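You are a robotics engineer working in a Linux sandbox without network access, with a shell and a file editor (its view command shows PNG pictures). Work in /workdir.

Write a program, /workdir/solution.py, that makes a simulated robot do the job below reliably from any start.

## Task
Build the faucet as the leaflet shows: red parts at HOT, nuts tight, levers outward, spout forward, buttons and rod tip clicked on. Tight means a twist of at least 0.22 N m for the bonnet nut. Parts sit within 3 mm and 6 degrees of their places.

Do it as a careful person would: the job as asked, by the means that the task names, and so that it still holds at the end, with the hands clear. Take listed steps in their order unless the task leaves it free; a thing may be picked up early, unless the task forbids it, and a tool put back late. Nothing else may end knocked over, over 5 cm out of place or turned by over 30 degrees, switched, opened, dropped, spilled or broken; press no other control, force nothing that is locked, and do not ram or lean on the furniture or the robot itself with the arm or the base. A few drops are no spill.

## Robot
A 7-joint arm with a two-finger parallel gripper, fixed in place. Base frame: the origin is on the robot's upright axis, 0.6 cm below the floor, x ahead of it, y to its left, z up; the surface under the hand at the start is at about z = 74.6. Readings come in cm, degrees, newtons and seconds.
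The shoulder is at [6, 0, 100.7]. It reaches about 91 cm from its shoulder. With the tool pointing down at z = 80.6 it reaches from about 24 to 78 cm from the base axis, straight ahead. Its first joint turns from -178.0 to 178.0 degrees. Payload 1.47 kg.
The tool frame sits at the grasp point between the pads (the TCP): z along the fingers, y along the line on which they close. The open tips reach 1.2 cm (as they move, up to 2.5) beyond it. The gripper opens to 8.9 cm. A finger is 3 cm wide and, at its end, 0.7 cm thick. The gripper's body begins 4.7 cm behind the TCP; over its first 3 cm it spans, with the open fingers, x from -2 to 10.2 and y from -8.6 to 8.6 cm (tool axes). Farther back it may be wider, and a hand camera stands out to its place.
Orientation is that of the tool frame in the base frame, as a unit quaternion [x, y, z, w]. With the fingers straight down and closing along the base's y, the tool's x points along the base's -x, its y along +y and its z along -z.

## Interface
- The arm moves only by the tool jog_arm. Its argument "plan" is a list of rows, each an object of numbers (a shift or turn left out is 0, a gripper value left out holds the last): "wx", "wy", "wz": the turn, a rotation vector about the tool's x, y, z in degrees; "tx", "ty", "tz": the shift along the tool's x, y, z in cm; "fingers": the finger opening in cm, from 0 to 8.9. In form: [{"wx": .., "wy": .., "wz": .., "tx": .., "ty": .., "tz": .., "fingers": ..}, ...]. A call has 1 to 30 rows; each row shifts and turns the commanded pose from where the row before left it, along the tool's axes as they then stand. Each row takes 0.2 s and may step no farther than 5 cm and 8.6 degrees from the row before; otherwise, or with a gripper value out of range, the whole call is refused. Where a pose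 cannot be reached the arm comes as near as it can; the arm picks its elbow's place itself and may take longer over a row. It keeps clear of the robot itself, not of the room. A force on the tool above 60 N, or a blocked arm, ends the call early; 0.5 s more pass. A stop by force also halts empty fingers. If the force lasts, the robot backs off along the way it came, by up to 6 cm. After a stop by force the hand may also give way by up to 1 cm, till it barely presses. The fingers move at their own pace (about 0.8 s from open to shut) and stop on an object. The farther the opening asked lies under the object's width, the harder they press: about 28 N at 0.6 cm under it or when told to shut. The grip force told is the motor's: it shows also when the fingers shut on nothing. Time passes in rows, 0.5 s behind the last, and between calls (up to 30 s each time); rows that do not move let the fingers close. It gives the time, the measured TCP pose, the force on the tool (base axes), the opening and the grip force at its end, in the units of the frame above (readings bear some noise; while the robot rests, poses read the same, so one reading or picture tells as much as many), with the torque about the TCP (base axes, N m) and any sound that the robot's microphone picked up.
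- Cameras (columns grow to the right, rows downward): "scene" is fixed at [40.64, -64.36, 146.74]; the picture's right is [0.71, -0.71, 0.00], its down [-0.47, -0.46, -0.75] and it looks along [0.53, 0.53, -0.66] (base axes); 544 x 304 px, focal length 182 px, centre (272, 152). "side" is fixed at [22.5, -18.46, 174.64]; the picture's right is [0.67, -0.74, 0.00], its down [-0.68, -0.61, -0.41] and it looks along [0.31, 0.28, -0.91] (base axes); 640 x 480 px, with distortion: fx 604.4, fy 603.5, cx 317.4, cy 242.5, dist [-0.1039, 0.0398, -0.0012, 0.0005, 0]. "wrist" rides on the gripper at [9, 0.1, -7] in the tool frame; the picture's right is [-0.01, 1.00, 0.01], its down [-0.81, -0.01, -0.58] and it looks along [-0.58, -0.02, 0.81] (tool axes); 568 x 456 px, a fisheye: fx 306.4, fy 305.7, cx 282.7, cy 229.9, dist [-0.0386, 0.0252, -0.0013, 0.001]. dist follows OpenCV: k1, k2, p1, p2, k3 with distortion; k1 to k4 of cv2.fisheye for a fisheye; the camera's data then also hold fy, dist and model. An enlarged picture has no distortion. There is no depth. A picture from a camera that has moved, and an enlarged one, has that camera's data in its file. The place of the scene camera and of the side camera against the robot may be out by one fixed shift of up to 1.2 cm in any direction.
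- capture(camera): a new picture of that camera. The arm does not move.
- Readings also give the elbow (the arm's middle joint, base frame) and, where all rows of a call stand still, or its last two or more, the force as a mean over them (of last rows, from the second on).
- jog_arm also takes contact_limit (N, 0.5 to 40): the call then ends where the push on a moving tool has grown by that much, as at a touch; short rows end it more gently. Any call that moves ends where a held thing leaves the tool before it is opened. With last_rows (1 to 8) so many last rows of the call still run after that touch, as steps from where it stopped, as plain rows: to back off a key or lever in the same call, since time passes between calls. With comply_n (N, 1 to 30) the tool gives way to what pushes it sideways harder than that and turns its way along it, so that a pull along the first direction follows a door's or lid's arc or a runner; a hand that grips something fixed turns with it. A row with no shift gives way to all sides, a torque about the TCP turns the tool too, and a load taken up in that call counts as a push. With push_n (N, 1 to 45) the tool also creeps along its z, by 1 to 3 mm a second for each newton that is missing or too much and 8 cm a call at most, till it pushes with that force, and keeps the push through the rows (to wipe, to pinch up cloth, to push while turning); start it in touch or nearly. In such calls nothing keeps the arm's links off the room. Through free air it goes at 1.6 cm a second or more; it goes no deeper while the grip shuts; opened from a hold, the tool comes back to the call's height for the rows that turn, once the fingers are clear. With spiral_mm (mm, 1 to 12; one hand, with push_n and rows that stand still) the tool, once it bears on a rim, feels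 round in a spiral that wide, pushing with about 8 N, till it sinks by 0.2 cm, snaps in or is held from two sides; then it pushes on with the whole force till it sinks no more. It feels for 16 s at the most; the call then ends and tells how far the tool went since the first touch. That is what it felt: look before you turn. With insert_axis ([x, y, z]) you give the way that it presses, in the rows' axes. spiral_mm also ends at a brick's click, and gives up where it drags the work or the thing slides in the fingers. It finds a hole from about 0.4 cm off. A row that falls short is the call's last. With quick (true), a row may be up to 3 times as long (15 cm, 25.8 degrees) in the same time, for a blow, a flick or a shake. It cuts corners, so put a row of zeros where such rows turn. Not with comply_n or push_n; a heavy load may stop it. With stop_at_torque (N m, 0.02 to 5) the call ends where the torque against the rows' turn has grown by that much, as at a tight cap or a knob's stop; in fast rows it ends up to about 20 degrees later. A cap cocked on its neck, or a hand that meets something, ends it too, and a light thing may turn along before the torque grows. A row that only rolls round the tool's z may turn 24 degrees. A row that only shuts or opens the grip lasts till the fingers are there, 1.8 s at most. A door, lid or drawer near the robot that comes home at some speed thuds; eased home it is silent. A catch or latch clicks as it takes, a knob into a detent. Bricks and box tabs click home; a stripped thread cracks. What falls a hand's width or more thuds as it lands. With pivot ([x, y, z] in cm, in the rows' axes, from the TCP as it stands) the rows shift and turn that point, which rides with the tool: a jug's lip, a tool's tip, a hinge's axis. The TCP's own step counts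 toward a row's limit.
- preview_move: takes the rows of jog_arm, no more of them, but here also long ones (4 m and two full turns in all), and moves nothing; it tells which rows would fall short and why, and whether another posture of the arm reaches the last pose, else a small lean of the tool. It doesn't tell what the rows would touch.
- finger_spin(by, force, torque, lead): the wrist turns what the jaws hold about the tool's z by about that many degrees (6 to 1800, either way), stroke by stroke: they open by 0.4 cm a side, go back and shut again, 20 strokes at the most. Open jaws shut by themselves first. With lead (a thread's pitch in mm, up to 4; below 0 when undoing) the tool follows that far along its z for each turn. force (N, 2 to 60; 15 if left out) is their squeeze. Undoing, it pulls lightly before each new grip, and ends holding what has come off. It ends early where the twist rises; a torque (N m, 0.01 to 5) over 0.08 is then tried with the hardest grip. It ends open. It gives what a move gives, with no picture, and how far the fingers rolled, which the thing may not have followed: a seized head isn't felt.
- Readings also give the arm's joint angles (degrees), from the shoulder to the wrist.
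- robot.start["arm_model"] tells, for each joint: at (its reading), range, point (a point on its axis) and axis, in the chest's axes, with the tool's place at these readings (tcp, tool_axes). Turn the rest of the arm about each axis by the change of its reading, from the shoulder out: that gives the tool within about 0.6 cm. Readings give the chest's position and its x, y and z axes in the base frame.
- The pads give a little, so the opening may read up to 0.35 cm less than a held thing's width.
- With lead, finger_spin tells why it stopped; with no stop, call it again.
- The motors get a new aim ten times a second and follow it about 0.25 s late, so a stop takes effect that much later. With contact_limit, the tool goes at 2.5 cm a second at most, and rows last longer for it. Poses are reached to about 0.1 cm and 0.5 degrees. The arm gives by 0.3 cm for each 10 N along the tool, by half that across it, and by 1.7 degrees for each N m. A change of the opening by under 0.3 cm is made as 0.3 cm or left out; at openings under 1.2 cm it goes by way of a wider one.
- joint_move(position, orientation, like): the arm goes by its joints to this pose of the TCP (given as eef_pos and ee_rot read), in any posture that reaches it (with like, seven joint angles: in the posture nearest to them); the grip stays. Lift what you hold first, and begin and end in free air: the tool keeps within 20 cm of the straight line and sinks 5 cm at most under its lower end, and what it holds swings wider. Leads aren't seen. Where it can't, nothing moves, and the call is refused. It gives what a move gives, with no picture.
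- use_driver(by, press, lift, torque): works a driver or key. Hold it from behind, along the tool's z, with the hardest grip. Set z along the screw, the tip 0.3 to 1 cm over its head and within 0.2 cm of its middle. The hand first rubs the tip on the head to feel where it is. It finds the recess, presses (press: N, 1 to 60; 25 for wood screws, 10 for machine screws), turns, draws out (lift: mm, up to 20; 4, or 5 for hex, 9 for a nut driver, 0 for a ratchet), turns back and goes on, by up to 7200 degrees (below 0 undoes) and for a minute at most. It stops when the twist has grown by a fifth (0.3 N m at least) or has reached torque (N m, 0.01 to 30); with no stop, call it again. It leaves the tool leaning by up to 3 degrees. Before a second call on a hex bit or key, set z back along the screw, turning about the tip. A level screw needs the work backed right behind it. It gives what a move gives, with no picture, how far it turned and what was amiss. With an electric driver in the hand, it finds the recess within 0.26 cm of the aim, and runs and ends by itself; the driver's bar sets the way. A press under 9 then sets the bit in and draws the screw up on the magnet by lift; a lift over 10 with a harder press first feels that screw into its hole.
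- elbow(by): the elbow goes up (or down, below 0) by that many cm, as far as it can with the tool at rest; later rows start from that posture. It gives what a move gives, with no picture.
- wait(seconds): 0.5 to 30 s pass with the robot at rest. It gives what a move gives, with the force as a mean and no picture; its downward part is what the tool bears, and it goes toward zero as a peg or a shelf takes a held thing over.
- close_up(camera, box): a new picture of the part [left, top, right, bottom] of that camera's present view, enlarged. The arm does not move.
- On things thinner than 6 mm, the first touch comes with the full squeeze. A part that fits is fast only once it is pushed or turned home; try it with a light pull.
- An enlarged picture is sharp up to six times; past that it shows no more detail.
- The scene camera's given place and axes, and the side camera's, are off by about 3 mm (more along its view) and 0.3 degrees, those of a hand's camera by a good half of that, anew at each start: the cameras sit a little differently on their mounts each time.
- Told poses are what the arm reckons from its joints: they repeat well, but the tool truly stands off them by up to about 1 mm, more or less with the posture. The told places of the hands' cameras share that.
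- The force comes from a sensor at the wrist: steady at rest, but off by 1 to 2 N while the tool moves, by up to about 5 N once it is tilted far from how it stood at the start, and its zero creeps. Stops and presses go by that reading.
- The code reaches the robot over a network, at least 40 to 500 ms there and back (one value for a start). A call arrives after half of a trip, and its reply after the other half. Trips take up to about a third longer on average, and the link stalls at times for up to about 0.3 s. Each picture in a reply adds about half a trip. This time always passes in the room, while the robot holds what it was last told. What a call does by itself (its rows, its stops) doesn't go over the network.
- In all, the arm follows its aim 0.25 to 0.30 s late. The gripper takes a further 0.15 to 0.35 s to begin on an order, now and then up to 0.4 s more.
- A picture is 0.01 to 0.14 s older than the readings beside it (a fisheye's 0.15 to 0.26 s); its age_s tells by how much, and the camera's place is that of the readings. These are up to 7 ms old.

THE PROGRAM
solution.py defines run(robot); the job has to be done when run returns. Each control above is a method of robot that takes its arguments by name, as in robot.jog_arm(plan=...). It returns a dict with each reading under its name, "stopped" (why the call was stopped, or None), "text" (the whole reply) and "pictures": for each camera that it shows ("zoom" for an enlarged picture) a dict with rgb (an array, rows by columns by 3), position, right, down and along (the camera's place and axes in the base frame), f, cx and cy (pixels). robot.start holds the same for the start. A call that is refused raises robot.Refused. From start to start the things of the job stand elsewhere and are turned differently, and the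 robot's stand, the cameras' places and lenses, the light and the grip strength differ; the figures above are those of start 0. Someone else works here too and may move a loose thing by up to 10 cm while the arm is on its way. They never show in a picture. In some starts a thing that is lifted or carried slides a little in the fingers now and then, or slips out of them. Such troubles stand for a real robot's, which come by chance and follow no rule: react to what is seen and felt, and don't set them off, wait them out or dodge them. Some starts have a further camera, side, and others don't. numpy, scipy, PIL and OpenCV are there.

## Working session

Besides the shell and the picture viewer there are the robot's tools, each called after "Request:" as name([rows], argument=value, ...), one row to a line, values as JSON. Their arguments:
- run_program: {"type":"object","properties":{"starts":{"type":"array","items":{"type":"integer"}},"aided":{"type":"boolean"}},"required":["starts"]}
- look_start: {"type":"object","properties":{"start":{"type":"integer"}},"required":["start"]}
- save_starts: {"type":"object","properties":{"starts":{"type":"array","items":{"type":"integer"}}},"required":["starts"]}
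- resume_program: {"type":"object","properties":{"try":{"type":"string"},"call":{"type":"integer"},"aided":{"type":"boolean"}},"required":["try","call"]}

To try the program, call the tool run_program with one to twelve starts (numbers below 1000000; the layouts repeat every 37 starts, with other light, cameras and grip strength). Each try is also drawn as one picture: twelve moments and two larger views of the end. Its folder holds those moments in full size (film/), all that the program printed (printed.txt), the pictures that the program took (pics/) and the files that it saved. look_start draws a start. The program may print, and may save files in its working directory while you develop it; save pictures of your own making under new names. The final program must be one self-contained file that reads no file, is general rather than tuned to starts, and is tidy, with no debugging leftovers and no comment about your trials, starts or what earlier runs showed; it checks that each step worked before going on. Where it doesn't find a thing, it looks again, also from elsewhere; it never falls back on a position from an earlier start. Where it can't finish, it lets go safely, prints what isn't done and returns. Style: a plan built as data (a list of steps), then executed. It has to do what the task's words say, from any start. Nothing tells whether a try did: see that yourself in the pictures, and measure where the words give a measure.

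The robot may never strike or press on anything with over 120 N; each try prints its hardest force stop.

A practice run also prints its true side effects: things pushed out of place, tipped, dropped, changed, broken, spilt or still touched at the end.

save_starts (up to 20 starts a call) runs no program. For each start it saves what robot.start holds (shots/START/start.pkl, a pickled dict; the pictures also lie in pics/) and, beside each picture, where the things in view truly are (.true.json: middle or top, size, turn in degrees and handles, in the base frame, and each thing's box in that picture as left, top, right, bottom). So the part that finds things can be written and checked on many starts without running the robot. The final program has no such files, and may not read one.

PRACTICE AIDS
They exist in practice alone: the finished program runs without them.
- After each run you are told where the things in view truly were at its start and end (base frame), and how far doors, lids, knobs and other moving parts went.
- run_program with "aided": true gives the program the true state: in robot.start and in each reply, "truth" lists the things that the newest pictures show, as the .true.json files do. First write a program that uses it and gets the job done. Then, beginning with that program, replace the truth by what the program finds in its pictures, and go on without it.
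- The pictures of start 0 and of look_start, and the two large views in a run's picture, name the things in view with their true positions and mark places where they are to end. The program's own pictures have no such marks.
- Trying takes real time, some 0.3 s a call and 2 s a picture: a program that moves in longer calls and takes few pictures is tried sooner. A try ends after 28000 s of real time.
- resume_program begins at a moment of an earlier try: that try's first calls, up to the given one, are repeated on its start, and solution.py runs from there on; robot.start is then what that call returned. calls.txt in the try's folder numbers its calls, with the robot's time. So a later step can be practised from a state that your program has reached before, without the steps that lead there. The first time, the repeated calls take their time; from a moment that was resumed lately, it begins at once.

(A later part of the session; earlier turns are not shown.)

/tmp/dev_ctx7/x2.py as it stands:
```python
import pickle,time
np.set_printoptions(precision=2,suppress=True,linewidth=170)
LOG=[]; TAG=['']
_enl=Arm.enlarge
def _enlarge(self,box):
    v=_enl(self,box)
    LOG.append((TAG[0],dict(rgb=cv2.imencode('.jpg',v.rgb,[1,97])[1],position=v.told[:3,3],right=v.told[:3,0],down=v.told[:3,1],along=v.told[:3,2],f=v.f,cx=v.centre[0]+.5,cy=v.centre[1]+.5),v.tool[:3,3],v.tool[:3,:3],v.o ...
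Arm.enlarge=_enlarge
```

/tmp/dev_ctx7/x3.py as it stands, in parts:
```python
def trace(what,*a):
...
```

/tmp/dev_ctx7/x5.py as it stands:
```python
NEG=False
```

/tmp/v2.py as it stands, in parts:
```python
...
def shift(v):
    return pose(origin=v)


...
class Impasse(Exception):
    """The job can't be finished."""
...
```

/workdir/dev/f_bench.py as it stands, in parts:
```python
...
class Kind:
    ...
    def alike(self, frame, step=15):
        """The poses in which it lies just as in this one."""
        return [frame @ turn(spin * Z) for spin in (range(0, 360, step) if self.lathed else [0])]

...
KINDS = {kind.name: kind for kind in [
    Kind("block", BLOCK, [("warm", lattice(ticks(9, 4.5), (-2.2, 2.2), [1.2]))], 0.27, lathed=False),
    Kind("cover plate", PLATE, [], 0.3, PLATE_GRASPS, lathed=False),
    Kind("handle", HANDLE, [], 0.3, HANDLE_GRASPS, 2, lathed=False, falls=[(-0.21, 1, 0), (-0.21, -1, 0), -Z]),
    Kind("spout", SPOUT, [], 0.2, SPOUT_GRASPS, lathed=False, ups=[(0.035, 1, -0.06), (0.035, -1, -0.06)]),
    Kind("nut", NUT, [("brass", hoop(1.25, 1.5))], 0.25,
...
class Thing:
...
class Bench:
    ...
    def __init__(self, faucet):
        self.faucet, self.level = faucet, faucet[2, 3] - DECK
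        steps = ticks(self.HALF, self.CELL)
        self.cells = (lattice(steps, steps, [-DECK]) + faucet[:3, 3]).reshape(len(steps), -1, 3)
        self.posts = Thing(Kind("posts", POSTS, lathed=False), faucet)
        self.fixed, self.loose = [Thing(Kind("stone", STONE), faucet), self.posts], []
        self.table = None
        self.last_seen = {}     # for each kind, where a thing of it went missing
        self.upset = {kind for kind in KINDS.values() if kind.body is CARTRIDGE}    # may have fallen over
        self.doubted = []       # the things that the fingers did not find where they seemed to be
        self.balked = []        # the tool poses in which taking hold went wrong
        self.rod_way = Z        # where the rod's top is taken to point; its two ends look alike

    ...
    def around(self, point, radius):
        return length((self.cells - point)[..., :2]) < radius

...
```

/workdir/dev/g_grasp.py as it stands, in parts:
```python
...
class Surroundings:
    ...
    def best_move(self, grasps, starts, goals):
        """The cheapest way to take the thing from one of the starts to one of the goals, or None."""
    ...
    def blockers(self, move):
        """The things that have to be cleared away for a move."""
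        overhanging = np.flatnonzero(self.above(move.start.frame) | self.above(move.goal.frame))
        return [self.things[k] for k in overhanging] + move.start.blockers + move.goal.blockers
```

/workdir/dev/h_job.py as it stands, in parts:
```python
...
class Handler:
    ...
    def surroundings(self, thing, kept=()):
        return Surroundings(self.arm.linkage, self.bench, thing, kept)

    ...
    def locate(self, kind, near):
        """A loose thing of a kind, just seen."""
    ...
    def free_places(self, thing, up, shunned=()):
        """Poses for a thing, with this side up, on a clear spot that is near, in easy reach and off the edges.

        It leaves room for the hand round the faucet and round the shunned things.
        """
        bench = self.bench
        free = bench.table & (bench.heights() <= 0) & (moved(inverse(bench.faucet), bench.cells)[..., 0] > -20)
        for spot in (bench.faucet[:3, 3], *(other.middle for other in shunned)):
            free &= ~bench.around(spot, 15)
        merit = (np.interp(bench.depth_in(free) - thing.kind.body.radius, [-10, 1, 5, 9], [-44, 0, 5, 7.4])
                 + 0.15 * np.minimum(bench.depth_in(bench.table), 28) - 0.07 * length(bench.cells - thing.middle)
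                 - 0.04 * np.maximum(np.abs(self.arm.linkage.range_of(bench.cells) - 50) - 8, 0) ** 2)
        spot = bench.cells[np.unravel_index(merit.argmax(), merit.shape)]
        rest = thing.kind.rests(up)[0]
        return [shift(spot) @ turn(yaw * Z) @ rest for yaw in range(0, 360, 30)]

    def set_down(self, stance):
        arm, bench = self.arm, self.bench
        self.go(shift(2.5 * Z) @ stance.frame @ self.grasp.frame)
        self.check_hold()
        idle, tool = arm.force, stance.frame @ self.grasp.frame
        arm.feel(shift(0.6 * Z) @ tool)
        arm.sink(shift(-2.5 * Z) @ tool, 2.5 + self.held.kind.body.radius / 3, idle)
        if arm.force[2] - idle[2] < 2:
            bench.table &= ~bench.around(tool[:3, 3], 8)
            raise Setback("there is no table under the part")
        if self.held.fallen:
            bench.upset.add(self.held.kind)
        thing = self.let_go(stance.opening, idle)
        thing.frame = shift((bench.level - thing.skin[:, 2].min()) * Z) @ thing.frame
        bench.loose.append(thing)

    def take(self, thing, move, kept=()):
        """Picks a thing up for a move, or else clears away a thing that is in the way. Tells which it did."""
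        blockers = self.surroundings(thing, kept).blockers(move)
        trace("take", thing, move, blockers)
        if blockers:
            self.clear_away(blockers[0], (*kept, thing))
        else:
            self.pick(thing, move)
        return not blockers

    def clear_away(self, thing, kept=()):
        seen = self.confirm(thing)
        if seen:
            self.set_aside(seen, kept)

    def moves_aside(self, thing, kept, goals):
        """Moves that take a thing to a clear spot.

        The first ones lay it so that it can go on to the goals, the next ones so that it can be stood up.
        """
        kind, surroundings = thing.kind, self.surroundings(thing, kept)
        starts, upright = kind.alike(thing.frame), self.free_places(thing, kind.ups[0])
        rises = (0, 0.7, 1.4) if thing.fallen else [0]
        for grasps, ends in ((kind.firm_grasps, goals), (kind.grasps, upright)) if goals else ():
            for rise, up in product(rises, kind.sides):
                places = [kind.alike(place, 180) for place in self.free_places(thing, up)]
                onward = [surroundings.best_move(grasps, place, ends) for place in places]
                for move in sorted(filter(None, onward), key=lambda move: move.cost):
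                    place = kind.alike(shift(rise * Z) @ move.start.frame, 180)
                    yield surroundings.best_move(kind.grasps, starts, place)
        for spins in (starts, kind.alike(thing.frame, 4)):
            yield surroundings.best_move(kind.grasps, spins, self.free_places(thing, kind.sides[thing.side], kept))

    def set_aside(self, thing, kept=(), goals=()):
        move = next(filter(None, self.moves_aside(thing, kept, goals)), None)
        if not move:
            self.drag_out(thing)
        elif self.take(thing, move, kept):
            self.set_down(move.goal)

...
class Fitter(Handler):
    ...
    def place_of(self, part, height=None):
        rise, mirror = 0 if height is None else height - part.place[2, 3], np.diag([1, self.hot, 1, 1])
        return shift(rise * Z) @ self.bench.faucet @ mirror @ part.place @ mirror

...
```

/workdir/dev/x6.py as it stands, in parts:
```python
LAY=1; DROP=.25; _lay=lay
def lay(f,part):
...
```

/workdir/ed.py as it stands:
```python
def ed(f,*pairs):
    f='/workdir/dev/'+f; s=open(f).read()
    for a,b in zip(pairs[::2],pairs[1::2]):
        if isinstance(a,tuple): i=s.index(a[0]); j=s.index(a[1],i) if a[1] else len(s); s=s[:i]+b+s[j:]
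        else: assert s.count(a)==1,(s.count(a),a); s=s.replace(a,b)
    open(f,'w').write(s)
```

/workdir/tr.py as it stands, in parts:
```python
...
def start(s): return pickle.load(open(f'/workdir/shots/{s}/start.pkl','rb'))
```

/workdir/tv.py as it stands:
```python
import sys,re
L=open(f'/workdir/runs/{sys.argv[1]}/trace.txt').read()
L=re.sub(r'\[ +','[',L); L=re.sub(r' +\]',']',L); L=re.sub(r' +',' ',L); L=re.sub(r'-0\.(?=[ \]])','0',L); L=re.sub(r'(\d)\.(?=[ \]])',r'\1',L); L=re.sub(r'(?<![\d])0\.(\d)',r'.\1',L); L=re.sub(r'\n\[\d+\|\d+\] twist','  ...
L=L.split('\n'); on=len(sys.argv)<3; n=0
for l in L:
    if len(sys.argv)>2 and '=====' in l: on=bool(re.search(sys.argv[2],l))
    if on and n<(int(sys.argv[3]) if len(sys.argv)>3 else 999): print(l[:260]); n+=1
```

Request:
run_program(starts=[3,8,12,16,20,23])

```text
start 3: the program crashed; ended at 1468 s after 1199 calls; force stops 0; side effects: none; picture: runs/053_start3/film.png
truly, at the start (base frame, cm): cover plate middle [31.5, 0.1, 74.6], turned -88.0 degrees; valve seat middle [35.0, -21.0, 74.4], turned 82.0 degrees; hot cartridge middle [40.9, -25.1, 76.1], turned 81.0 degrees; faucet handle middle [54.5, 20.6, 76.8], turned 115.0 degrees; valve seat middle [32.7, -13.9, 74.4], turned -13.0 degrees; cold cartridge middle [44.0, -11.5, 76.1], turned -100.0 degrees; faucet handle middle [60.5, 0.5, 76.8], turned -116.0 degrees; spout ring middle [55.9, 32.4, 74.1], turned 15.0 degrees; spout middle [49.4, -27.8, 75.3], turned 78.0 degrees; lift rod middle [55.0, -15.5, 78.5], turned -129.0 degrees; bonnet nut middle [33.3, -25.6, 74.5], turned -8.0 degrees; hot index button middle [31.0, 22.1, 74.5], turned -103.0 degrees; bonnet nut middle [38.0, 15.8, 74.5], turned -107.0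 degrees; cold index button middle [27.8, -22.2, 74.5], turned -167.0 degrees; lift rod tip middle [44.7, 24.0, 74.6], turned 93.0 degrees; parts block middle [56.3, -15.3, 75.6], turned -101.0 degrees
truly, at the end (base frame, cm): cover plate middle [45.4, 0.2, 77.6], turned -90.0 degrees; valve seat middle [44.8, -4.9, 78.6], turned 110.0 degrees; hot cartridge middle [44.8, 5.3, 81.7], turned -147.0 degrees; faucet handle middle [54.5, 20.6, 76.8], turned 115.0 degrees; valve seat middle [44.7, 5.2, 78.6], turned 23.0 degrees; cold cartridge middle [44.8, -4.9, 81.7], turned -10.0 degrees; faucet handle middle [60.5, 0.5, 76.8], turned -116.0 degrees; spout ring middle [55.9, 32.4, 74.1], turned 15.0 degrees; spout middle [49.4, -27.8, 75.3], turned 78.0 degrees; lift rod middle [55.0, -15.5, 78.5], turned -129.0 degrees; bonnet nut middle [33.3, -25.6, 74.5], turned -8.0 degrees; hot index button middle [31.0, 22.1, 74.5], turned -103.0 degrees; bonnet nut middle [44.7, 5.3, 80.9], turned 130.0 degrees; cold index button middle [27.8, -22.2, 74.5], turned -167.0 degrees; lift rod tip middle [44.7, 24.0, 74.6], turned 93.0 degrees; parts block middle [56.3, -15.3, 75.6], turned -101.0 degrees
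cover plate: the cover plate is no longer where it was
wall HOT cartridge
HOT cartridge: the arm can't get there
HOT cartridge: the arm can't get there
HOT cartridge: the arm can't get there
HOT cartridge: the arm can't get there
Traceback (most recent call last):
  File "solution.py", line 2357, in run
    if LAY: lay(f,part)
            ~~~^^^^^^^^
  File "solution.py", line 2372, in lay
    _lay(f,part); th=f.locate(kind,b.loose[-1].middle)
    ~~~~^^^^^^^^
  File "solution.py", line 2318, in lay
    m=f.surroundings(th).best_move(kind.grasps,kind.alike(th.frame),on); f.pick(th,m); f.set_down(m.goal); th=f.confirm(th)
  File "solution.py", line 1513, in best_move
    goal = self.best_stance(goals, grasp)
  File "solution.py", line 1502, in best_stance
    self._stances[key] = min((self.stance(frame, grasp) for frame in frames), key=lambda stance: stance.cost)
                         ~~~^^^^^^^^^^^^^^^^^^^^^^^^^^^^^^^^^^^^^^^^^^^^^^^^^^^^^^^^^^^^^^^^^^^^^^^^^^^^^^^^^
ValueError: min() iterable argument is empty

start 8: the program crashed; ended at 302 s after 205 calls; force stops 0; side effects: none; picture: runs/053_start8/film.png
truly, at the start (base frame, cm): cover plate middle [38.0, 28.2, 74.9], turned -92.0 degrees; valve seat middle [59.7, 15.4, 74.7], turned -16.0 degrees; hot cartridge middle [74.2, 10.9, 76.4], turned -76.0 degrees; faucet handle middle [27.9, 67.0, 77.2], turned 117.0 degrees; valve seat middle [26.1, 39.6, 74.7], turned 63.0 degrees; cold cartridge middle [47.2, 59.1, 76.4], turned -104.0 degrees; faucet handle middle [14.8, 55.9, 77.2], turned 0.0 degrees; spout ring middle [76.6, 14.8, 74.5], turned 147.0 degrees; spout middle [73.3, 18.0, 75.5], turned -17.0 degrees; lift rod middle [63.2, 24.3, 78.8], turned 119.0 degrees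; bonnet nut middle [22.4, 47.7, 74.8], turned -47.0 degrees; hot index button middle [53.7, 15.3, 74.8], turned 21.0 degrees; bonnet nut middle [25.2, 57.2, 74.8], turned -77.0 degrees; cold index button middle [50.5, 22.1, 74.8], turned 130.0 degrees; lift rod tip middle [51.7, 42.8, 74.9], turned -133.0 degrees
truly, at the end (base frame, cm): cover plate middle [46.1, 39.9, 77.9], turned -48.0 degrees; valve seat middle [59.7, 15.4, 74.7], turned -16.0 degrees; hot cartridge middle [74.2, 10.9, 76.4], turned -76.0 degrees; faucet handle middle [27.9, 67.0, 77.2], turned 117.0 degrees; valve seat middle [26.1, 39.6, 74.7], turned 63.0 degrees; cold cartridge middle [47.2, 59.1, 76.4], turned -104.0 degrees; faucet handle middle [14.8, 55.9, 77.2], turned 0.0 degrees; spout ring middle [76.6, 14.8, 74.5], turned 147.0 degrees; spout middle [73.3, 18.0, 75.5], turned -17.0 degrees; lift rod middle [63.2, 24.3, 78.8], turned 119.0 degrees; bonnet nut middle [22.4, 47.7, 74.8], turned -47.0 degrees; hot index button middle [53.7, 15.3, 74.8], turned 21.0 degrees; bonnet nut middle [25.2, 57.2, 74.8], turned -77.0 degrees; cold index button middle [50.5, 22.1, 74.8], turned 130.0 degrees; lift rod tip middle [51.7, 42.8, 74.9], turned -133.0 degrees; parts block middle [61.8, 24.9, 75.9], turned -45.0 degrees
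Traceback (most recent call last):
  File "solution.py", line 2357, in run
    if LAY: lay(f,part)
            ~~~^^^^^^^^
  File "solution.py", line 2372, in lay
    _lay(f,part); th=f.locate(kind,b.loose[-1].middle)
    ~~~~^^^^^^^^
  File "solution.py", line 2318, in lay
    m=f.surroundings(th).best_move(kind.grasps,kind.alike(th.frame),on); f.pick(th,m); f.set_down(m.goal); th=f.confirm(th)
  File "solution.py", line 1513, in best_move
    goal = self.best_stance(goals, grasp)
  File "solution.py", line 1502, in best_stance
    self._stances[key] = min((self.stance(frame, grasp) for frame in frames), key=lambda stance: stance.cost)
                         ~~~^^^^^^^^^^^^^^^^^^^^^^^^^^^^^^^^^^^^^^^^^^^^^^^^^^^^^^^^^^^^^^^^^^^^^^^^^^^^^^^^^
ValueError: min() iterable argument is empty

start 12: the program crashed; ended at 1053 s after 764 calls; force stops 0; side effects: none; picture: runs/053_start12/film.png
truly, at the start (base frame, cm): cover plate middle [37.3, 28.1, 75.0], turned 139.0 degrees; valve seat middle [54.0, 33.0, 74.8], turned 122.0 degrees; hot cartridge middle [64.0, 48.6, 76.5], turned -44.0 degrees; faucet handle middle [0.3, 61.8, 77.2], turned 25.0 degrees; valve seat middle [59.8, 34.3, 74.8], turned 48.0 degrees; cold cartridge middle [23.4, 45.6, 75.1], turned 56.0 degrees; faucet handle middle [39.3, 57.8, 77.2], turned -62.0 degrees; spout ring middle [63.9, 23.9, 74.5], turned 31.0 degrees; spout middle [81.0, 33.8, 75.4], turned 87.0 degrees; lift rod middle [64.6, 36.6, 78.9], turned -44.0 degrees; bonnet nut middle [27.6, 41.5, 74.9], turned -153.0 degrees; hot index button middle [23.9, 50.5, 74.9], turned -60.0 degrees; bonnet nut middle [19.9, 67.9, 74.9], turned 60.0 degrees; cold index button middle [56.7, 27.0, 74.9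], turned -108.0 degrees; lift rod tip middle [27.1, 65.8, 75.0], turned 53.0 degrees
truly, at the end (base frame, cm): cover plate middle [38.8, 48.6, 78.0], turned -39.0 degrees; valve seat middle [34.4, 51.2, 79.0], turned 147.0 degrees; hot cartridge middle [34.4, 51.2, 82.1], turned -62.0 degrees; faucet handle middle [0.3, 61.8, 77.2], turned 25.0 degrees; valve seat middle [42.3, 44.8, 79.0], turned 40.0 degrees; cold cartridge middle [42.4, 44.8, 82.1], turned -120.0 degrees; faucet handle middle [39.3, 57.8, 77.2], turned -62.0 degrees; spout ring middle [63.9, 23.9, 74.5], turned 31.0 degrees; spout middle [81.0, 33.8, 75.4], turned 87.0 degrees; lift rod middle [64.6, 36.6, 78.9], turned -44.0 degrees; bonnet nut middle [27.6, 41.5, 74.9], turned -153.0 degrees; hot index button middle [23.9, 50.5, 74.9], turned -60.0 degrees; bonnet nut middle [19.9, 67.9, 74.9], turned 60.0 degrees; cold index button middle [56.7, 27.0, 74.9], turned -108.0 degrees; lift rod tip middle [27.1, 65.8, 75.0], turned 53.0 degrees; parts block middle [62.5, 39.7, 76.0], turned -35.0 degrees
wall HOT cartridge
Traceback (most recent call last):
  File "solution.py", line 2357, in run
    if LAY: lay(f,part)
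            ~~~^^^^^^^^
  File "solution.py", line 2372, in lay
    _lay(f,part); th=f.locate(kind,b.loose[-1].middle)
    ~~~~^^^^^^^^
  File "solution.py", line 2318, in lay
    m=f.surroundings(th).best_move(kind.grasps,kind.alike(th.frame),on); f.pick(th,m); f.set_down(m.goal); th=f.confirm(th)
  File "solution.py", line 1513, in best_move
    goal = self.best_stance(goals, grasp)
  File "solution.py", line 1502, in best_stance
    self._stances[key] = min((self.stance(frame, grasp) for frame in frames), key=lambda stance: stance.cost)
                         ~~~^^^^^^^^^^^^^^^^^^^^^^^^^^^^^^^^^^^^^^^^^^^^^^^^^^^^^^^^^^^^^^^^^^^^^^^^^^^^^^^^^
ValueError: min() iterable argument is empty

start 16: the program ran to its end; ended at 5914 s after 4584 calls; force stops 0; side effects: none; picture: runs/053_start16/film.png
truly, at the start (base frame, cm): cover plate middle [32.5, 57.1, 75.0], turned -114.0 degrees; valve seat middle [16.5, 49.8, 74.8], turned -99.0 degrees; hot cartridge middle [64.8, 30.5, 75.1], turned -170.0 degrees; faucet handle middle [6.6, 62.5, 77.3], turned 124.0 degrees; valve seat middle [22.1, 54.7, 74.8], turned -170.0 degrees; cold cartridge middle [63.4, 47.5, 76.5], turned -74.0 degrees; faucet handle middle [34.0, 74.8, 77.3], turned -153.0 degrees; spout ring middle [49.6, 53.5, 74.6], turned 172.0 degrees; spout middle [72.1, 20.1, 75.4], turned -175.0 degrees; lift rod middle [72.5, 28.1, 78.9], turned -98.0 degrees; bonnet nut middle [50.8, 24.3, 74.9], turned -58.0 degrees; hot index button middle [23.9, 41.7, 74.9], turned 119.0 degrees; bonnet nut middle [26.2, 30.7, 74.9], turned 71.0 degrees; cold index button middle [54.8, 15.8, 74.9], turned 139.0 degrees; lift rod tip middle [33.2, 33.7, 75.0], turned 111.0 degrees
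truly, at the end (base frame, cm): cover plate middle [41.5, 42.4, 78.0], turned -42.0 degrees; valve seat middle [44.8, 38.5, 79.0], turned -112.0 degrees; hot cartridge middle [37.3, 45.4, 82.1], turned -35.0 degrees; faucet handle middle [22.0, 63.1, 77.3], turned 90.0 degrees; valve seat middle [37.3, 45.3, 79.0], turned 165.0 degrees; cold cartridge middle [44.9, 38.5, 82.1], turned -71.0 degrees; faucet handle middle [34.0, 74.8, 77.3], turned -153.0 degrees; spout ring middle [49.6, 53.5, 74.6], turned 172.0 degrees; spout middle [72.1, 20.1, 75.4], turned -175.0 degrees; lift rod middle [72.5, 28.1, 78.9], turned -98.0 degrees; bonnet nut middle [50.8, 24.3, 74.9], turned -58.0 degrees; hot index button middle [23.9, 41.7, 74.9], turned 119.0 degrees; bonnet nut middle [24.9, 34.1, 74.9], turned 63.0 degrees; cold index button middle [54.8, 15.8, 74.9], turned 139.0 degrees; lift rod tip middle [33.2, 33.7, 75.0], turned 111.0 degrees
HOT bonnet nut: the nut can't be taken in a way that fits
HOT bonnet nut: the nut can't be taken in a way that fits
HOT bonnet nut: the nut can't be taken in a way that fits
HOT bonnet nut: the nut can't be taken in a way that fits
HOT bonnet nut: the nut can't be taken in a way that fits
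HOT bonnet nut: the nut can't be taken in a way that fits
HOT bonnet nut: the nut can't be taken in a way that fits
HOT bonnet nut: the nut can't be taken in a way that fits
HOT bonnet nut: the nut can't be taken in a way that fits
HOT bonnet nut: the nut can't be taken in a way that fits
HOT bonnet nut: the nut can't be taken in a way that fits
FAILED the HOT bonnet nut could not be fitted
FAILED the HOT bonnet nut could not be fitted

start 20: the program ran to its end; ended at 2273 s after 1688 calls; force stops 0; side effects: none; picture: runs/053_start20/film.png
truly, at the start (base frame, cm): cover plate middle [61.9, 13.8, 74.4], turned -114.0 degrees; valve seat middle [55.3, 38.1, 74.2], turned 10.0 degrees; hot cartridge middle [37.7, 3.1, 75.9], turned 48.0 degrees; faucet handle middle [46.0, 38.5, 76.7], turned -19.0 degrees; valve seat middle [37.3, 9.6, 74.2], turned -11.0 degrees; cold cartridge middle [62.9, -17.4, 75.9], turned -136.0 degrees; faucet handle middle [32.5, 39.2, 76.7], turned 139.0 degrees; spout ring middle [60.1, -6.4, 74.0], turned -63.0 degrees; spout middle [46.2, -30.3, 74.8], turned 65.0 degrees; lift rod middle [41.9, -21.2, 78.3], turned 49.0 degrees; bonnet nut middle [29.3, 14.9, 74.3], turned 140.0 degrees; hot index button middle [36.3, -20.0, 74.3], turned -94.0 degrees; bonnet nut middle [35.2, 30.9, 74.3], turned -143.0 degrees; cold index button middle [30.7, -2.0, 74.3], turned -97.0 degrees; lift rod tip middle [31.3, -10.9, 74.4], turned 128.0 degrees
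truly, at the end (base frame, cm): cover plate middle [45.4, 7.9, 77.4], turned -86.0 degrees; valve seat middle [45.1, 2.8, 78.4], turned -46.0 degrees; hot cartridge middle [44.3, 13.0, 81.6], turned 67.0 degrees; faucet handle middle [45.3, 0.3, 81.6], turned -86.0 degrees; valve seat middle [44.3, 13.0, 78.4], turned 7.0 degrees; cold cartridge middle [45.1, 2.8, 81.6], turned -116.0 degrees; faucet handle middle [44.1, 15.5, 81.5], turned 95.0 degrees; spout ring middle [44.7, 7.9, 78.8], turned -59.0 degrees; spout middle [40.7, 7.6, 85.3], turned -86.0 degrees; lift rod middle [47.3, 8.1, 80.1], turned 83.0 degrees; bonnet nut middle [44.3, 13.0, 80.7], turned 155.0 degrees; hot index button middle [44.3, 13.1, 85.0], turned 140.0 degrees; bonnet nut middle [45.1, 2.8, 80.7], turned -143.0 degrees; cold index button middle [45.1, 2.8, 84.9], turned 57.0 degrees; lift rod tip middle [47.3, 8.1, 83.7], turned 133.0 degrees; parts block middle [44.3, -19.5, 75.4], turned -80.0 degrees
done

start 23: the program crashed; ended at 1318 s after 973 calls; force stops 0; side effects: none; picture: runs/053_start23/film.png
truly, at the start (base frame, cm): cover plate middle [25.7, 25.0, 74.3], turned 123.0 degrees; valve seat middle [48.9, 0.4, 74.1], turned 33.0 degrees; hot cartridge middle [61.6, 23.1, 77.0], turned -48.0 degrees; faucet handle middle [47.9, 40.4, 76.6], turned -117.0 degrees; valve seat middle [37.1, 8.2, 74.1], turned 42.0 degrees; cold cartridge middle [47.0, 21.5, 75.8], turned 88.0 degrees; faucet handle middle [27.4, 55.6, 76.6], turned 68.0 degrees; spout ring middle [41.3, 17.6, 73.9], turned -73.0 degrees; spout middle [64.7, 7.4, 74.8], turned -174.0 degrees; lift rod middle [67.7, 14.6, 78.2], turned 111.0 degrees; bonnet nut middle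 [22.7, 61.4, 74.2], turned -66.0 degrees; hot index button middle [49.4, 4.6, 74.2], turned 168.0 degrees; bonnet nut middle [29.8, 48.9, 74.2], turned -128.0 degrees; cold index button middle [39.7, 13.8, 74.2], turned 18.0 degrees; lift rod tip middle [19.2, 49.5, 74.3], turned -166.0 degrees
truly, at the end (base frame, cm): cover plate middle [39.7, 34.3, 77.3], turned -50.0 degrees; valve seat middle [42.4, 30.0, 78.3], turned 30.0 degrees; hot cartridge middle [35.9, 37.8, 81.5], turned -23.0 degrees; faucet handle middle [47.9, 40.4, 76.6], turned -117.0 degrees; valve seat middle [35.8, 37.8, 78.3], turned 84.0 degrees; cold cartridge middle [42.5, 30.0, 81.5], turned 15.0 degrees; faucet handle middle [27.4, 55.6, 76.6], turned 68.0 degrees; spout ring middle [41.3, 17.6, 73.9], turned -73.0 degrees; spout middle [64.7, 7.4, 74.8], turned -174.0 degrees; lift rod middle [41.1, 35.5, 80.0], turned -133.0 degrees; bonnet nut middle [42.5, 30.0, 80.6], turned 165.0 degrees; hot index button middle [49.4, 4.6, 74.2], turned 168.0 degrees; bonnet nut middle [35.8, 37.8, 80.6], turned -162.0 degrees; cold index button middle [39.7, 13.8, 74.2], turned 18.0 degrees; lift rod tip middle [19.2, 49.5, 74.3], turned -166.0 degrees; leaflet middle [62.3, 61.9, 86.2], turned -44.0 degrees
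Traceback (most recent call last):
  File "solution.py", line 2357, in run
    if LAY: lay(f,part)
            ~~~^^^^^^^^
  File "solution.py", line 2372, in lay
    _lay(f,part); th=f.locate(kind,b.loose[-1].middle)
    ~~~~^^^^^^^^
  File "solution.py", line 2318, in lay
    m=f.surroundings(th).best_move(kind.grasps,kind.alike(th.frame),on); f.pick(th,m); f.set_down(m.goal); th=f.confirm(th)
  File "solution.py", line 1513, in best_move
    goal = self.best_stance(goals, grasp)
  File "solution.py", line 1502, in best_stance
    self._stances[key] = min((self.stance(frame, grasp) for frame in frames), key=lambda stance: stance.cost)
                         ~~~^^^^^^^^^^^^^^^^^^^^^^^^^^^^^^^^^^^^^^^^^^^^^^^^^^^^^^^^^^^^^^^^^^^^^^^^^^^^^^^^^
ValueError: min() iterable argument is empty
```

```bash
cd /workdir && cp dev/final_v2.txt solution.py; python3 tv.py 053_start16 "HOT bonnet" 400 | grep -E "take|PRINT|hold" | head -16 | cut -c1-190; echo; python3 tv.py 053_start3 "HOT cart" 200 | grep -E "take|PRINT" | cut -c1-170
```

```text
[72|504] take nut sc.58 s0 @[-18.3 3.6 -2.2] cost .0+.0+.3 lean0 to[0 5 4] []
[74|519] PRINT HOT bonnet nut: TEST DROP
[80|548] take nut sc.57 s2 @[-16.5 6.8 -2.2] cost 10.9+2.9+16.7 lean150 to[-2 27 0] ['handle']
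[82|557] take handle sc.55 s0 @[-7.8 39.4 .2] cost .0+.4+.4 lean0 to[0 26 -3] []
[85|572] hold kept[-.06 .01 0][-.1 -.1 .2] .75 slid[-.06 .01 0][-.1 -.1 .2] .75
[88|597] take nut sc.57 s2 @[-16.5 6.8 -2.2] cost 10.9+2.9+16.7 lean150 to[-8 34 0] ['handle']
[90|607] take handle sc.56 s0 @[2.5 27.9 .1] cost .0+.4+.4 lean0 to[-7 38 -3] []
[93|626] hold kept[.02 0 -.01][.1 -.2 .2] .76 slid[.02 0 -.01][.1 -.2 .2] .76
[96|649] take nut sc.56 s2 @[-16.5 6.8 -2.2] cost 10.9+2.9+16.6 lean150 to[-2 27 0] ['handle']
[98|659] take handle sc.56 s0 @[-5.5 40.1 .2] cost .0+.4+.4 lean0 to[1 27 -3] []
[101|674] hold kept[-.08 .01 .03][-.1 0 .2] .75 slid[-.08 .01 .03][-.1 0 .2] .75
[104|697] take nut sc.56 s2 @[-16.5 6.8 -2.2] cost 10.9+2.9+16.7 lean150 to[-8 34 0] ['handle']
[106|707] take handle sc.56 s0 @[3.1 28.4 .2] cost .0+.4+.4 lean0 to[-8 38 -3] []
[109|723] hold kept[-.05 .01 .01][-.1 -.1 .4] .74 slid[-.05 .01 .01][-.1 -.1 .4] .74
[112|747] take nut sc.57 s2 @[-16.5 6.8 -2.3] cost 10.9+2.9+16.6 lean150 to[-2 27 0] ['handle']
[114|757] take handle sc.55 s0 @[-5.7 39.8 .2] cost .0+.4+.4 lean0 to[1 27 -3] []

[69|407] take red cartridge sc.52 s0 @[-3.8 -25.2 -.7] cost 2.0+2.5+.4 lean30 to[-2 -46 -2] []
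[75|462] take red cartridge sc.53 s2 @[-.2 -43.1 -2] cost 17.4+1.6+2.1 lean90 to[-6 -2 -1] []
[78|508] PRINT TEST WALL HOT cartridge
[84|536] take red cartridge sc.46 s2 @[-6.2 .3 -2] cost 17.4+3.7+2.1 lean90 to[3 40 -2] []
[84|537] PRINT HOT cartridge: the arm can't get there
[90|567] take red cartridge sc.46 s2 @[-6.3 .4 -2] cost 17.4+4.6+2.1 lean90 to[3 40 -2] []
[90|568] PRINT HOT cartridge: the arm can't get there
[99|612] take red cartridge sc.46 s2 @[-6.2 .4 -2] cost 17.4+7.6+2.1 lean90 to[3 40 -2] []
[99|613] PRINT HOT cartridge: the arm can't get there
[129|759] take red cartridge sc.46 s2 @[-6.2 .4 -2] cost 17.4+12.7+2.1 lean90 to[3 40 -2] []
[129|760] PRINT HOT cartridge: the arm can't get there
[135|790] take red cartridge sc.46 s2 @[-6.2 .3 -2] cost 17.4+2.1+1.6 lean90 to[3 40 -2] []
[141|847] take red cartridge sc.52 s1 @[.9 41.2 -1.7] cost 1.5+5.1+.9 lean15 to[0 5 3] []
```

```bash
cd /workdir && ./py - <<'P'
from ed import ed
ed('h_job.py', '''            self.clear_away(blockers[0], (*kept, thing))
''', '''            self.clear_away(blockers[0], (*kept, thing, Thing(thing.kind, move.goal.frame)))
''',
'''                places = [kind.alike(place, 180) for place in self.free_places(thing, up)]
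                onward = [surroundings.best_move(grasps, place, ends) for place in places]
                for move in sorted(filter(None, onward), key=lambda move: move.cost):
                    place = kind.alike(shift(rise * Z) @ move.start.frame, 180)
                    yield surroundings.best_move(kind.grasps, starts, place)
''', '''                moves = []
                for place in self.free_places(thing, up):
                    onward = surroundings.best_move(grasps, kind.alike(place, 180), ends)
                    over = kind.alike(shift(rise * Z) @ place, 180)
                    if onward and (move := surroundings.best_move(kind.grasps, starts, over)):
                        moves.append(move._replace(cost=move.cost + onward.cost))
                yield min(moves, key=lambda move: move.cost, default=None)
''',
'''        It leaves room for the hand round the faucet and round the shunned things.
''', '''        It leaves room for the hand round the faucet and the shunned things, and avoids spots that have been tried.
''',
'''- 50) - 8, 0) ** 2)
''', '''- 50) - 8, 0) ** 2 - bench.tried)
''',
'''        bench.loose.append(thing)

    def take(''', '''        bench.loose.append(thing)
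        bench.tried += bench.around(thing.middle, 8)

    def take(''')
ed('f_bench.py', '''        self.rod_way = Z ''', '''        self.tried = np.zeros(self.cells.shape[:2])     # for each cell, how often a thing was set down near it
        self.rod_way = Z ''')
P
python3 - <<'P'
s=open('/workdir/dev/x6.py').read()
s=s.replace('LAY=1; DROP=.25; _lay=lay','''LAY=1; DROP=.3
def _lay(f,part):
    kind=KINDS[part.kind]
    for _ in range(2):
        th=f.locate(kind,f.place_of(part)[:3,3] if not _ else f.bench.loose[-1].middle); S=f.surroundings(th)
        if th.fallen: f.bench.loose.remove(th); f.bench.loose.append(th); return
        m=next(filter(None,(S.best_move(kind.grasps,kind.alike(th.frame),[shift(r*Z)@p for p in f.free_places(th,kind.sides[1])]) for r in(0,.7,1.4))),None)
        if m and f.take(th,m): f.set_down(m.goal); trace('note','LAID'); return
        if not m: f.set_aside(th)
    raise Impasse('not laid')''')
open('/workdir/dev/x6.py','w').write(s)
P
./final.sh /tmp/v3.py; time (for k in rod nut "rod tip" "red button" "red cartridge" seat ring handle; do ./py /tmp/t37.py "$k" & done; wait)
```

```text
2243 lines; long: [] False trailing [] blank3 0
local edges {'gap'}
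local skin {'gap'}
undefined set() once []
rod 1 ['F9', 'F9', 's1(14,0.0)F9'] 7s
seat 1 ['F26', 'F26', 's1(31,0.0)F26'] 14s
red cartridge 1 ['F10', 'F11', 'F13'] 7s
red cartridge 2 ['s1(13,0.0)F8', 's1(13,0.0)F8', 's1(12,0.0)F8'] 21s
nut 1 ['F7', 'F4', 'F9'] 5s
nut 2 ['s1(20,0.7)F4', 's1(20,0.7)F4', 's1(20,0.7)F4'] 36s
ring 1 ['s1(8,0.0)s0(16,1.4)F4', 's0(14,0.7)F4', 's0(17,1.4)F4'] 64s
rod tip 1 ['F7', 'F6', 's1(11,0.0)F6'] 9s
rod tip 2 ['s1(21,0.7)F6', 's1(20,0.7)F6', 's1(20,0.7)F6'] 60s
red button 1 ['s1(21,0.0)F16', 'F16', 'F16'] 32s
red button 2 ['s1(32,1.4)F16', 's1(33,0.7)F16', 's1(33,0.7)F16'] 48s
red button 3 ['F12', 'F5', 'F11'] 2s
handle 1 ['s0(16,0.0)F2', 's0(16,0.0)F2', 's0(23,0.7)F2'] 43s
handle 2 ['s0(16,0.0)F2', 's0(16,0.0)F2', 's0(23,0.7)F2'] 26s
handle 3 ['s1(24,0.0)s0(16,0.0)F2', 's1(27,0.7)s0(16,0.0)F2', 's1(24,0.0)s0(16,0.0)F2'] 35s
real	1m45.875s
user	3m7.022s
sys	0m1.587s
```

```bash
cd /workdir && ./build.sh dev/x2.py dev/x3.py dev/x5.py dev/x6.py; python3 -c "import ast;ast.parse(open('/workdir/solution.py').read())"
```

```text
(no output)
```

Request:
run_program(starts=[3,8,12,16,23,27])

```text
start 3: the program ran to its end; ended at 3264 s after 2713 calls; force stops 0; side effects: fa button0 on the floor; picture: runs/054_start3/film.png
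truly, at the start (base frame, cm): cover plate middle [31.5, 0.1, 74.6], turned -88.0 degrees; valve seat middle [35.0, -21.0, 74.4], turned 82.0 degrees; hot cartridge middle [40.9, -25.1, 76.1], turned 81.0 degrees; faucet handle middle [54.5, 20.6, 76.8], turned 115.0 degrees; valve seat middle [32.7, -13.9, 74.4], turned -13.0 degrees; cold cartridge middle [44.0, -11.5, 76.1], turned -100.0 degrees; faucet handle middle [60.5, 0.5, 76.8], turned -116.0 degrees; spout ring middle [55.9, 32.4, 74.1], turned 15.0 degrees; spout middle [49.4, -27.8, 75.3], turned 78.0 degrees; lift rod middle [55.0, -15.5, 78.5], turned -129.0 degrees; bonnet nut middle [33.3, -25.6, 74.5], turned -8.0 degrees; hot index button middle [31.0, 22.1, 74.5], turned -103.0 degrees; bonnet nut middle [38.0, 15.8, 74.5], turned -107.0 degrees; cold index button middle [27.8, -22.2, 74.5], turned -167.0 degrees; lift rod tip middle [44.7, 24.0, 74.6], turned 93.0 degrees; parts block middle [56.3, -15.3, 75.6], turned -101.0 degrees
truly, at the end (base frame, cm): cover plate middle [45.4, 0.1, 77.6], turned -90.0 degrees; valve seat middle [44.7, -4.9, 78.6], turned 98.0 degrees; hot cartridge middle [44.8, 5.3, 81.7], turned 125.0 degrees; faucet handle middle [44.7, 7.8, 81.7], turned 91.0 degrees; valve seat middle [44.7, 5.3, 78.6], turned 138.0 degrees; cold cartridge middle [44.8, -4.9, 81.7], turned 125.0 degrees; faucet handle middle [44.8, -7.5, 81.7], turned -90.0 degrees; spout ring middle [44.7, 0.2, 78.9], turned -15.0 degrees; spout middle [40.7, 0.2, 85.5], turned -90.0 degrees; lift rod middle [47.3, 0.2, 80.3], turned -114.0 degrees; bonnet nut middle [44.7, -4.9, 80.9], turned -101.0 degrees; hot index button middle [-140.5, -12.0, 0.6], turned -173.0 degrees; bonnet nut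 middle [44.7, 5.3, 80.9], turned 22.0 degrees; cold index button middle [44.8, -5.0, 85.0], turned -167.0 degrees; lift rod tip middle [47.3, 0.2, 83.8], turned 78.0 degrees; parts block middle [57.7, -13.4, 75.6], turned -97.0 degrees
in lay: the part slipped out of the fingers
wall COLD bonnet nut
in lay: not laid
in lay: not laid
HOT handle: the part slipped out of the fingers
COLD handle: the part slipped out of the fingers
FAILED no red button was found
done

start 8: the program ran to its end; ended at 3922 s after 2617 calls; force stops 0; side effects: none; picture: runs/054_start8/film.png
truly, at the start (base frame, cm): cover plate middle [38.0, 28.2, 74.9], turned -92.0 degrees; valve seat middle [59.7, 15.4, 74.7], turned -16.0 degrees; hot cartridge middle [74.2, 10.9, 76.4], turned -76.0 degrees; faucet handle middle [27.9, 67.0, 77.2], turned 117.0 degrees; valve seat middle [26.1, 39.6, 74.7], turned 63.0 degrees; cold cartridge middle [47.2, 59.1, 76.4], turned -104.0 degrees; faucet handle middle [14.8, 55.9, 77.2], turned 0.0 degrees; spout ring middle [76.6, 14.8, 74.5], turned 147.0 degrees; spout middle [73.3, 18.0, 75.5], turned -17.0 degrees; lift rod middle [63.2, 24.3, 78.8], turned 119.0 degrees; bonnet nut middle [22.4, 47.7, 74.8], turned -47.0 degrees; hot index button middle [53.7, 15.3, 74.8], turned 21.0 degrees; bonnet nut middle [25.2, 57.2, 74.8], turned -77.0 degrees; cold index button middle [50.5, 22.1, 74.8], turned 130.0 degrees; lift rod tip middle [51.7, 42.8, 74.9], turned -133.0 degrees
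truly, at the end (base frame, cm): cover plate middle [46.1, 39.8, 77.9], turned -48.0 degrees; valve seat middle [49.0, 35.6, 78.9], turned -82.0 degrees; hot cartridge middle [42.2, 43.2, 82.1], turned 95.0 degrees; faucet handle middle [50.7, 33.6, 82.1], turned -49.0 degrees; valve seat middle [42.2, 43.2, 78.9], turned 7.0 degrees; cold cartridge middle [49.0, 35.5, 82.1], turned -124.0 degrees; faucet handle middle [40.5, 45.1, 82.1], turned 132.0 degrees; spout ring middle [45.6, 39.3, 79.3], turned 175.0 degrees; spout middle [42.6, 36.7, 85.8], turned -48.0 degrees; lift rod middle [47.6, 41.1, 80.6], turned -45.0 degrees; bonnet nut middle [42.2, 43.2, 81.2], turned -145.0 degrees; hot index button middle [42.2, 43.2, 85.4], turned 78.0 degrees; bonnet nut middle [49.0, 35.5, 81.2], turned -67.0 degrees; cold index button middle [49.0, 35.5, 85.4], turned 97.0 degrees; lift rod tip middle [47.6, 41.1, 84.2], turned -137.0 degrees; parts block middle [61.8, 24.9, 75.9], turned -45.0 degrees
wall lift rod
in lay: not laid
rod tip: it does not catch on this end of the rod
done

start 12: the program ran to its end; ended at 4390 s after 2914 calls; force stops 0; side effects: none; picture: runs/054_start12/film.png
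truly, at the start (base frame, cm): cover plate middle [37.3, 28.1, 75.0], turned 139.0 degrees; valve seat middle [54.0, 33.0, 74.8], turned 122.0 degrees; hot cartridge middle [64.0, 48.6, 76.5], turned -44.0 degrees; faucet handle middle [0.3, 61.8, 77.2], turned 25.0 degrees; valve seat middle [59.8, 34.3, 74.8], turned 48.0 degrees; cold cartridge middle [23.4, 45.6, 75.1], turned 56.0 degrees; faucet handle middle [39.3, 57.8, 77.2], turned -62.0 degrees; spout ring middle [63.9, 23.9, 74.5], turned 31.0 degrees; spout middle [81.0, 33.8, 75.4], turned 87.0 degrees; lift rod middle [64.6, 36.6, 78.9], turned -44.0 degrees; bonnet nut middle [27.6, 41.5, 74.9], turned -153.0 degrees; hot index button middle [23.9, 50.5, 74.9], turned -60.0 degrees; bonnet nut middle [19.9, 67.9, 74.9], turned 60.0 degrees; cold index button middle [56.7, 27.0, 74.9], turned -108.0 degrees; lift rod tip middle [27.1, 65.8, 75.0], turned 53.0 degrees
truly, at the end (base frame, cm): cover plate middle [38.8, 48.6, 78.0], turned -39.0 degrees; valve seat middle [34.4, 51.2, 79.0], turned -46.0 degrees; hot cartridge middle [34.4, 51.2, 82.1], turned 80.0 degrees; faucet handle middle [23.6, 58.6, 76.1], turned 78.0 degrees; valve seat middle [42.3, 44.8, 79.0], turned 175.0 degrees; cold cartridge middle [42.4, 44.8, 82.1], turned -84.0 degrees; faucet handle middle [32.4, 52.8, 82.1], turned 141.0 degrees; spout ring middle [38.4, 48.0, 79.3], turned 62.0 degrees; spout middle [35.8, 44.8, 85.9], turned -39.0 degrees; lift rod middle [40.0, 50.0, 80.7], turned -103.0 degrees; bonnet nut middle [42.3, 44.8, 81.3], turned -1.0 degrees; hot index button middle [23.9, 50.5, 74.9], turned -60.0 degrees; bonnet nut middle [34.4, 51.2, 81.3], turned 33.0 degrees; cold index button middle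 [48.5, 24.6, 74.9], turned -110.0 degrees; lift rod tip middle [40.0, 50.0, 84.2], turned 14.0 degrees; parts block middle [62.5, 39.7, 76.0], turned -35.0 degrees
in lay: the nut has slipped
while backing off: the part slipped out of the fingers
HOT bonnet nut: the part slipped out of the fingers
HOT bonnet nut: the part slipped out of the fingers
HOT bonnet nut: the part slipped out of the fingers
HOT handle: the part slipped out of the fingers
HOT handle: the part slipped out of the fingers
HOT handle: the part slipped out of the fingers
FAILED no handle was found
FAILED no handle was found

start 16: the program ran to its end; ended at 3331 s after 2580 calls; force stops 0; side effects: none; picture: runs/054_start16/film.png
truly, at the start (base frame, cm): cover plate middle [32.5, 57.1, 75.0], turned -114.0 degrees; valve seat middle [16.5, 49.8, 74.8], turned -99.0 degrees; hot cartridge middle [64.8, 30.5, 75.1], turned -170.0 degrees; faucet handle middle [6.6, 62.5, 77.3], turned 124.0 degrees; valve seat middle [22.1, 54.7, 74.8], turned -170.0 degrees; cold cartridge middle [63.4, 47.5, 76.5], turned -74.0 degrees; faucet handle middle [34.0, 74.8, 77.3], turned -153.0 degrees; spout ring middle [49.6, 53.5, 74.6], turned 172.0 degrees; spout middle [72.1, 20.1, 75.4], turned -175.0 degrees; lift rod middle [72.5, 28.1, 78.9], turned -98.0 degrees; bonnet nut middle [50.8, 24.3, 74.9], turned -58.0 degrees; hot index button middle [23.9, 41.7, 74.9], turned 119.0 degrees; bonnet nut middle [26.2, 30.7, 74.9], turned 71.0 degrees; cold index button middle [54.8, 15.8, 74.9], turned 139.0 degrees; lift rod tip middle [33.2, 33.7, 75.0], turned 111.0 degrees
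truly, at the end (base frame, cm): cover plate middle [41.5, 42.4, 78.0], turned -42.0 degrees; valve seat middle [44.9, 38.5, 79.0], turned -113.0 degrees; hot cartridge middle [37.3, 45.4, 82.1], turned 28.0 degrees; faucet handle middle [46.9, 37.0, 82.1], turned -38.0 degrees; valve seat middle [37.3, 45.3, 79.0], turned 166.0 degrees; cold cartridge middle [44.9, 38.5, 82.1], turned -72.0 degrees; faucet handle middle [35.3, 47.1, 82.1], turned 138.0 degrees; spout ring middle [41.1, 41.9, 79.4], turned -144.0 degrees; spout middle [38.2, 39.0, 85.9], turned -44.0 degrees; lift rod middle [42.8, 43.9, 80.7], turned -80.0 degrees; bonnet nut middle [44.8, 38.5, 81.3], turned 31.0 degrees; hot index button middle [37.2, 45.4, 85.4], turned -165.0 degrees; bonnet nut middle [37.3, 45.3, 81.3], turned 106.0 degrees; cold index button middle [44.9, 38.5, 86.0], turned -131.0 degrees; lift rod tip middle [42.8, 43.9, 84.2], turned 43.0 degrees; parts block middle [71.8, 32.2, 76.0], turned -39.0 degrees
in lay: not laid
COLD button: the blue button has slipped
FAILED no blue button was found
done

start 23: the program ran to its end; ended at 2765 s after 2150 calls; force stops 0; side effects: fa handle0 on the floor; picture: runs/054_start23/film.png
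truly, at the start (base frame, cm): cover plate middle [25.7, 25.0, 74.3], turned 123.0 degrees; valve seat middle [48.9, 0.4, 74.1], turned 33.0 degrees; hot cartridge middle [61.6, 23.1, 77.0], turned -48.0 degrees; faucet handle middle [47.9, 40.4, 76.6], turned -117.0 degrees; valve seat middle [37.1, 8.2, 74.1], turned 42.0 degrees; cold cartridge middle [47.0, 21.5, 75.8], turned 88.0 degrees; faucet handle middle [27.4, 55.6, 76.6], turned 68.0 degrees; spout ring middle [41.3, 17.6, 73.9], turned -73.0 degrees; spout middle [64.7, 7.4, 74.8], turned -174.0 degrees; lift rod middle [67.7, 14.6, 78.2], turned 111.0 degrees; bonnet nut middle [22.7, 61.4, 74.2], turned -66.0 degrees; hot index button middle [49.4, 4.6, 74.2], turned 168.0 degrees; bonnet nut middle [29.8, 48.9, 74.2], turned -128.0 degrees; cold index button middle [39.7, 13.8, 74.2], turned 18.0 degrees; lift rod tip middle [19.2, 49.5, 74.3], turned -166.0 degrees
truly, at the end (base frame, cm): cover plate middle [39.7, 34.4, 77.3], turned -50.0 degrees; valve seat middle [42.5, 30.0, 78.3], turned -162.0 degrees; hot cartridge middle [35.9, 37.8, 81.5], turned -135.0 degrees; faucet handle middle [-23.2, 46.8, 1.1], turned -129.0 degrees; valve seat middle [35.9, 37.8, 78.3], turned 84.0 degrees; cold cartridge middle [42.5, 30.0, 81.5], turned 117.0 degrees; faucet handle middle [34.2, 39.7, 81.4], turned 131.0 degrees; spout ring middle [39.1, 33.9, 78.7], turned -48.0 degrees; spout middle [36.1, 31.3, 85.2], turned -49.0 degrees; lift rod middle [41.1, 35.6, 80.0], turned -62.0 degrees; bonnet nut middle [42.5, 30.0, 80.6], turned -121.0 degrees; hot index button middle [49.4, 4.6, 74.2], turned 168.0 degrees; bonnet nut middle [35.8, 37.8, 80.6], turned -160.0 degrees; cold index button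 middle [39.7, 13.8, 74.2], turned 18.0 degrees; lift rod tip middle [41.1, 35.6, 83.6], turned 160.0 degrees; parts block middle [68.6, 18.0, 75.3], turned -53.0 degrees
COLD seat: it does not go on
COLD seat: the part slipped out of the fingers
in lay: not laid
in lay: not laid
FAILED no handle was found
FAILED no handle was found

start 27: the program ran to its end; ended at 2447 s after 2015 calls; force stops 0; side effects: fa knob is still touched; picture: runs/054_start27/film.png
truly, at the start (base frame, cm): cover plate middle [38.1, 8.0, 74.1], turned -73.0 degrees; valve seat middle [50.1, 31.5, 73.9], turned 91.0 degrees; hot cartridge middle [41.7, -24.6, 75.6], turned -174.0 degrees; faucet handle middle [60.3, 28.5, 76.3], turned 109.0 degrees; valve seat middle [39.6, -8.9, 73.9], turned 66.0 degrees; cold cartridge middle [41.0, -12.0, 75.6], turned -168.0 degrees; faucet handle middle [59.4, 42.1, 76.3], turned -29.0 degrees; spout ring middle [66.2, 10.5, 73.6], turned -72.0 degrees; spout middle [67.8, -32.7, 74.5], turned 60.0 degrees; lift rod middle [64.7, -16.5, 78.0], turned -27.0 degrees; bonnet nut middle [48.5, -18.9, 74.0], turned -178.0 degrees; hot index button middle [44.4, -13.7, 74.0], turned 65.0 degrees; bonnet nut middle [36.6, 44.5, 74.0], turned 36.0 degrees; cold index button middle [40.9, 27.1, 74.0], turned -14.0 degrees; lift rod tip middle [31.2, 10.5, 74.1], turned 28.0 degrees
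truly, at the end (base frame, cm): cover plate middle [50.6, 10.9, 77.1], turned -84.0 degrees; valve seat middle [50.4, 5.8, 78.1], turned -27.0 degrees; hot cartridge middle [49.5, 16.0, 81.2], turned 135.0 degrees; faucet handle middle [56.2, 39.0, 76.3], turned 30.0 degrees; valve seat middle [49.4, 15.9, 78.1], turned 146.0 degrees; cold cartridge middle [50.4, 5.8, 81.2], turned -48.0 degrees; faucet handle middle [37.5, 38.2, 76.3], turned 60.0 degrees; spout ring middle [66.2, 10.5, 73.6], turned -72.0 degrees; spout middle [67.8, -32.7, 74.5], turned 60.0 degrees; lift rod middle [52.5, 11.1, 79.8], turned 125.0 degrees; bonnet nut middle [50.4, 5.8, 80.4], turned -114.0 degrees; hot index button middle [43.9, -12.4, 74.0], turned 92.0 degrees; bonnet nut middle [49.4, 15.9, 80.4], turned 54.0 degrees; cold index button middle [40.9, 27.1, 74.0], turned -14.0 degrees; parts block middle [64.3, -17.0, 75.1], turned -58.0 degrees
rod tip: the handle is no longer where it was
FAILED no rod tip was found
FAILED no rod tip was found
```

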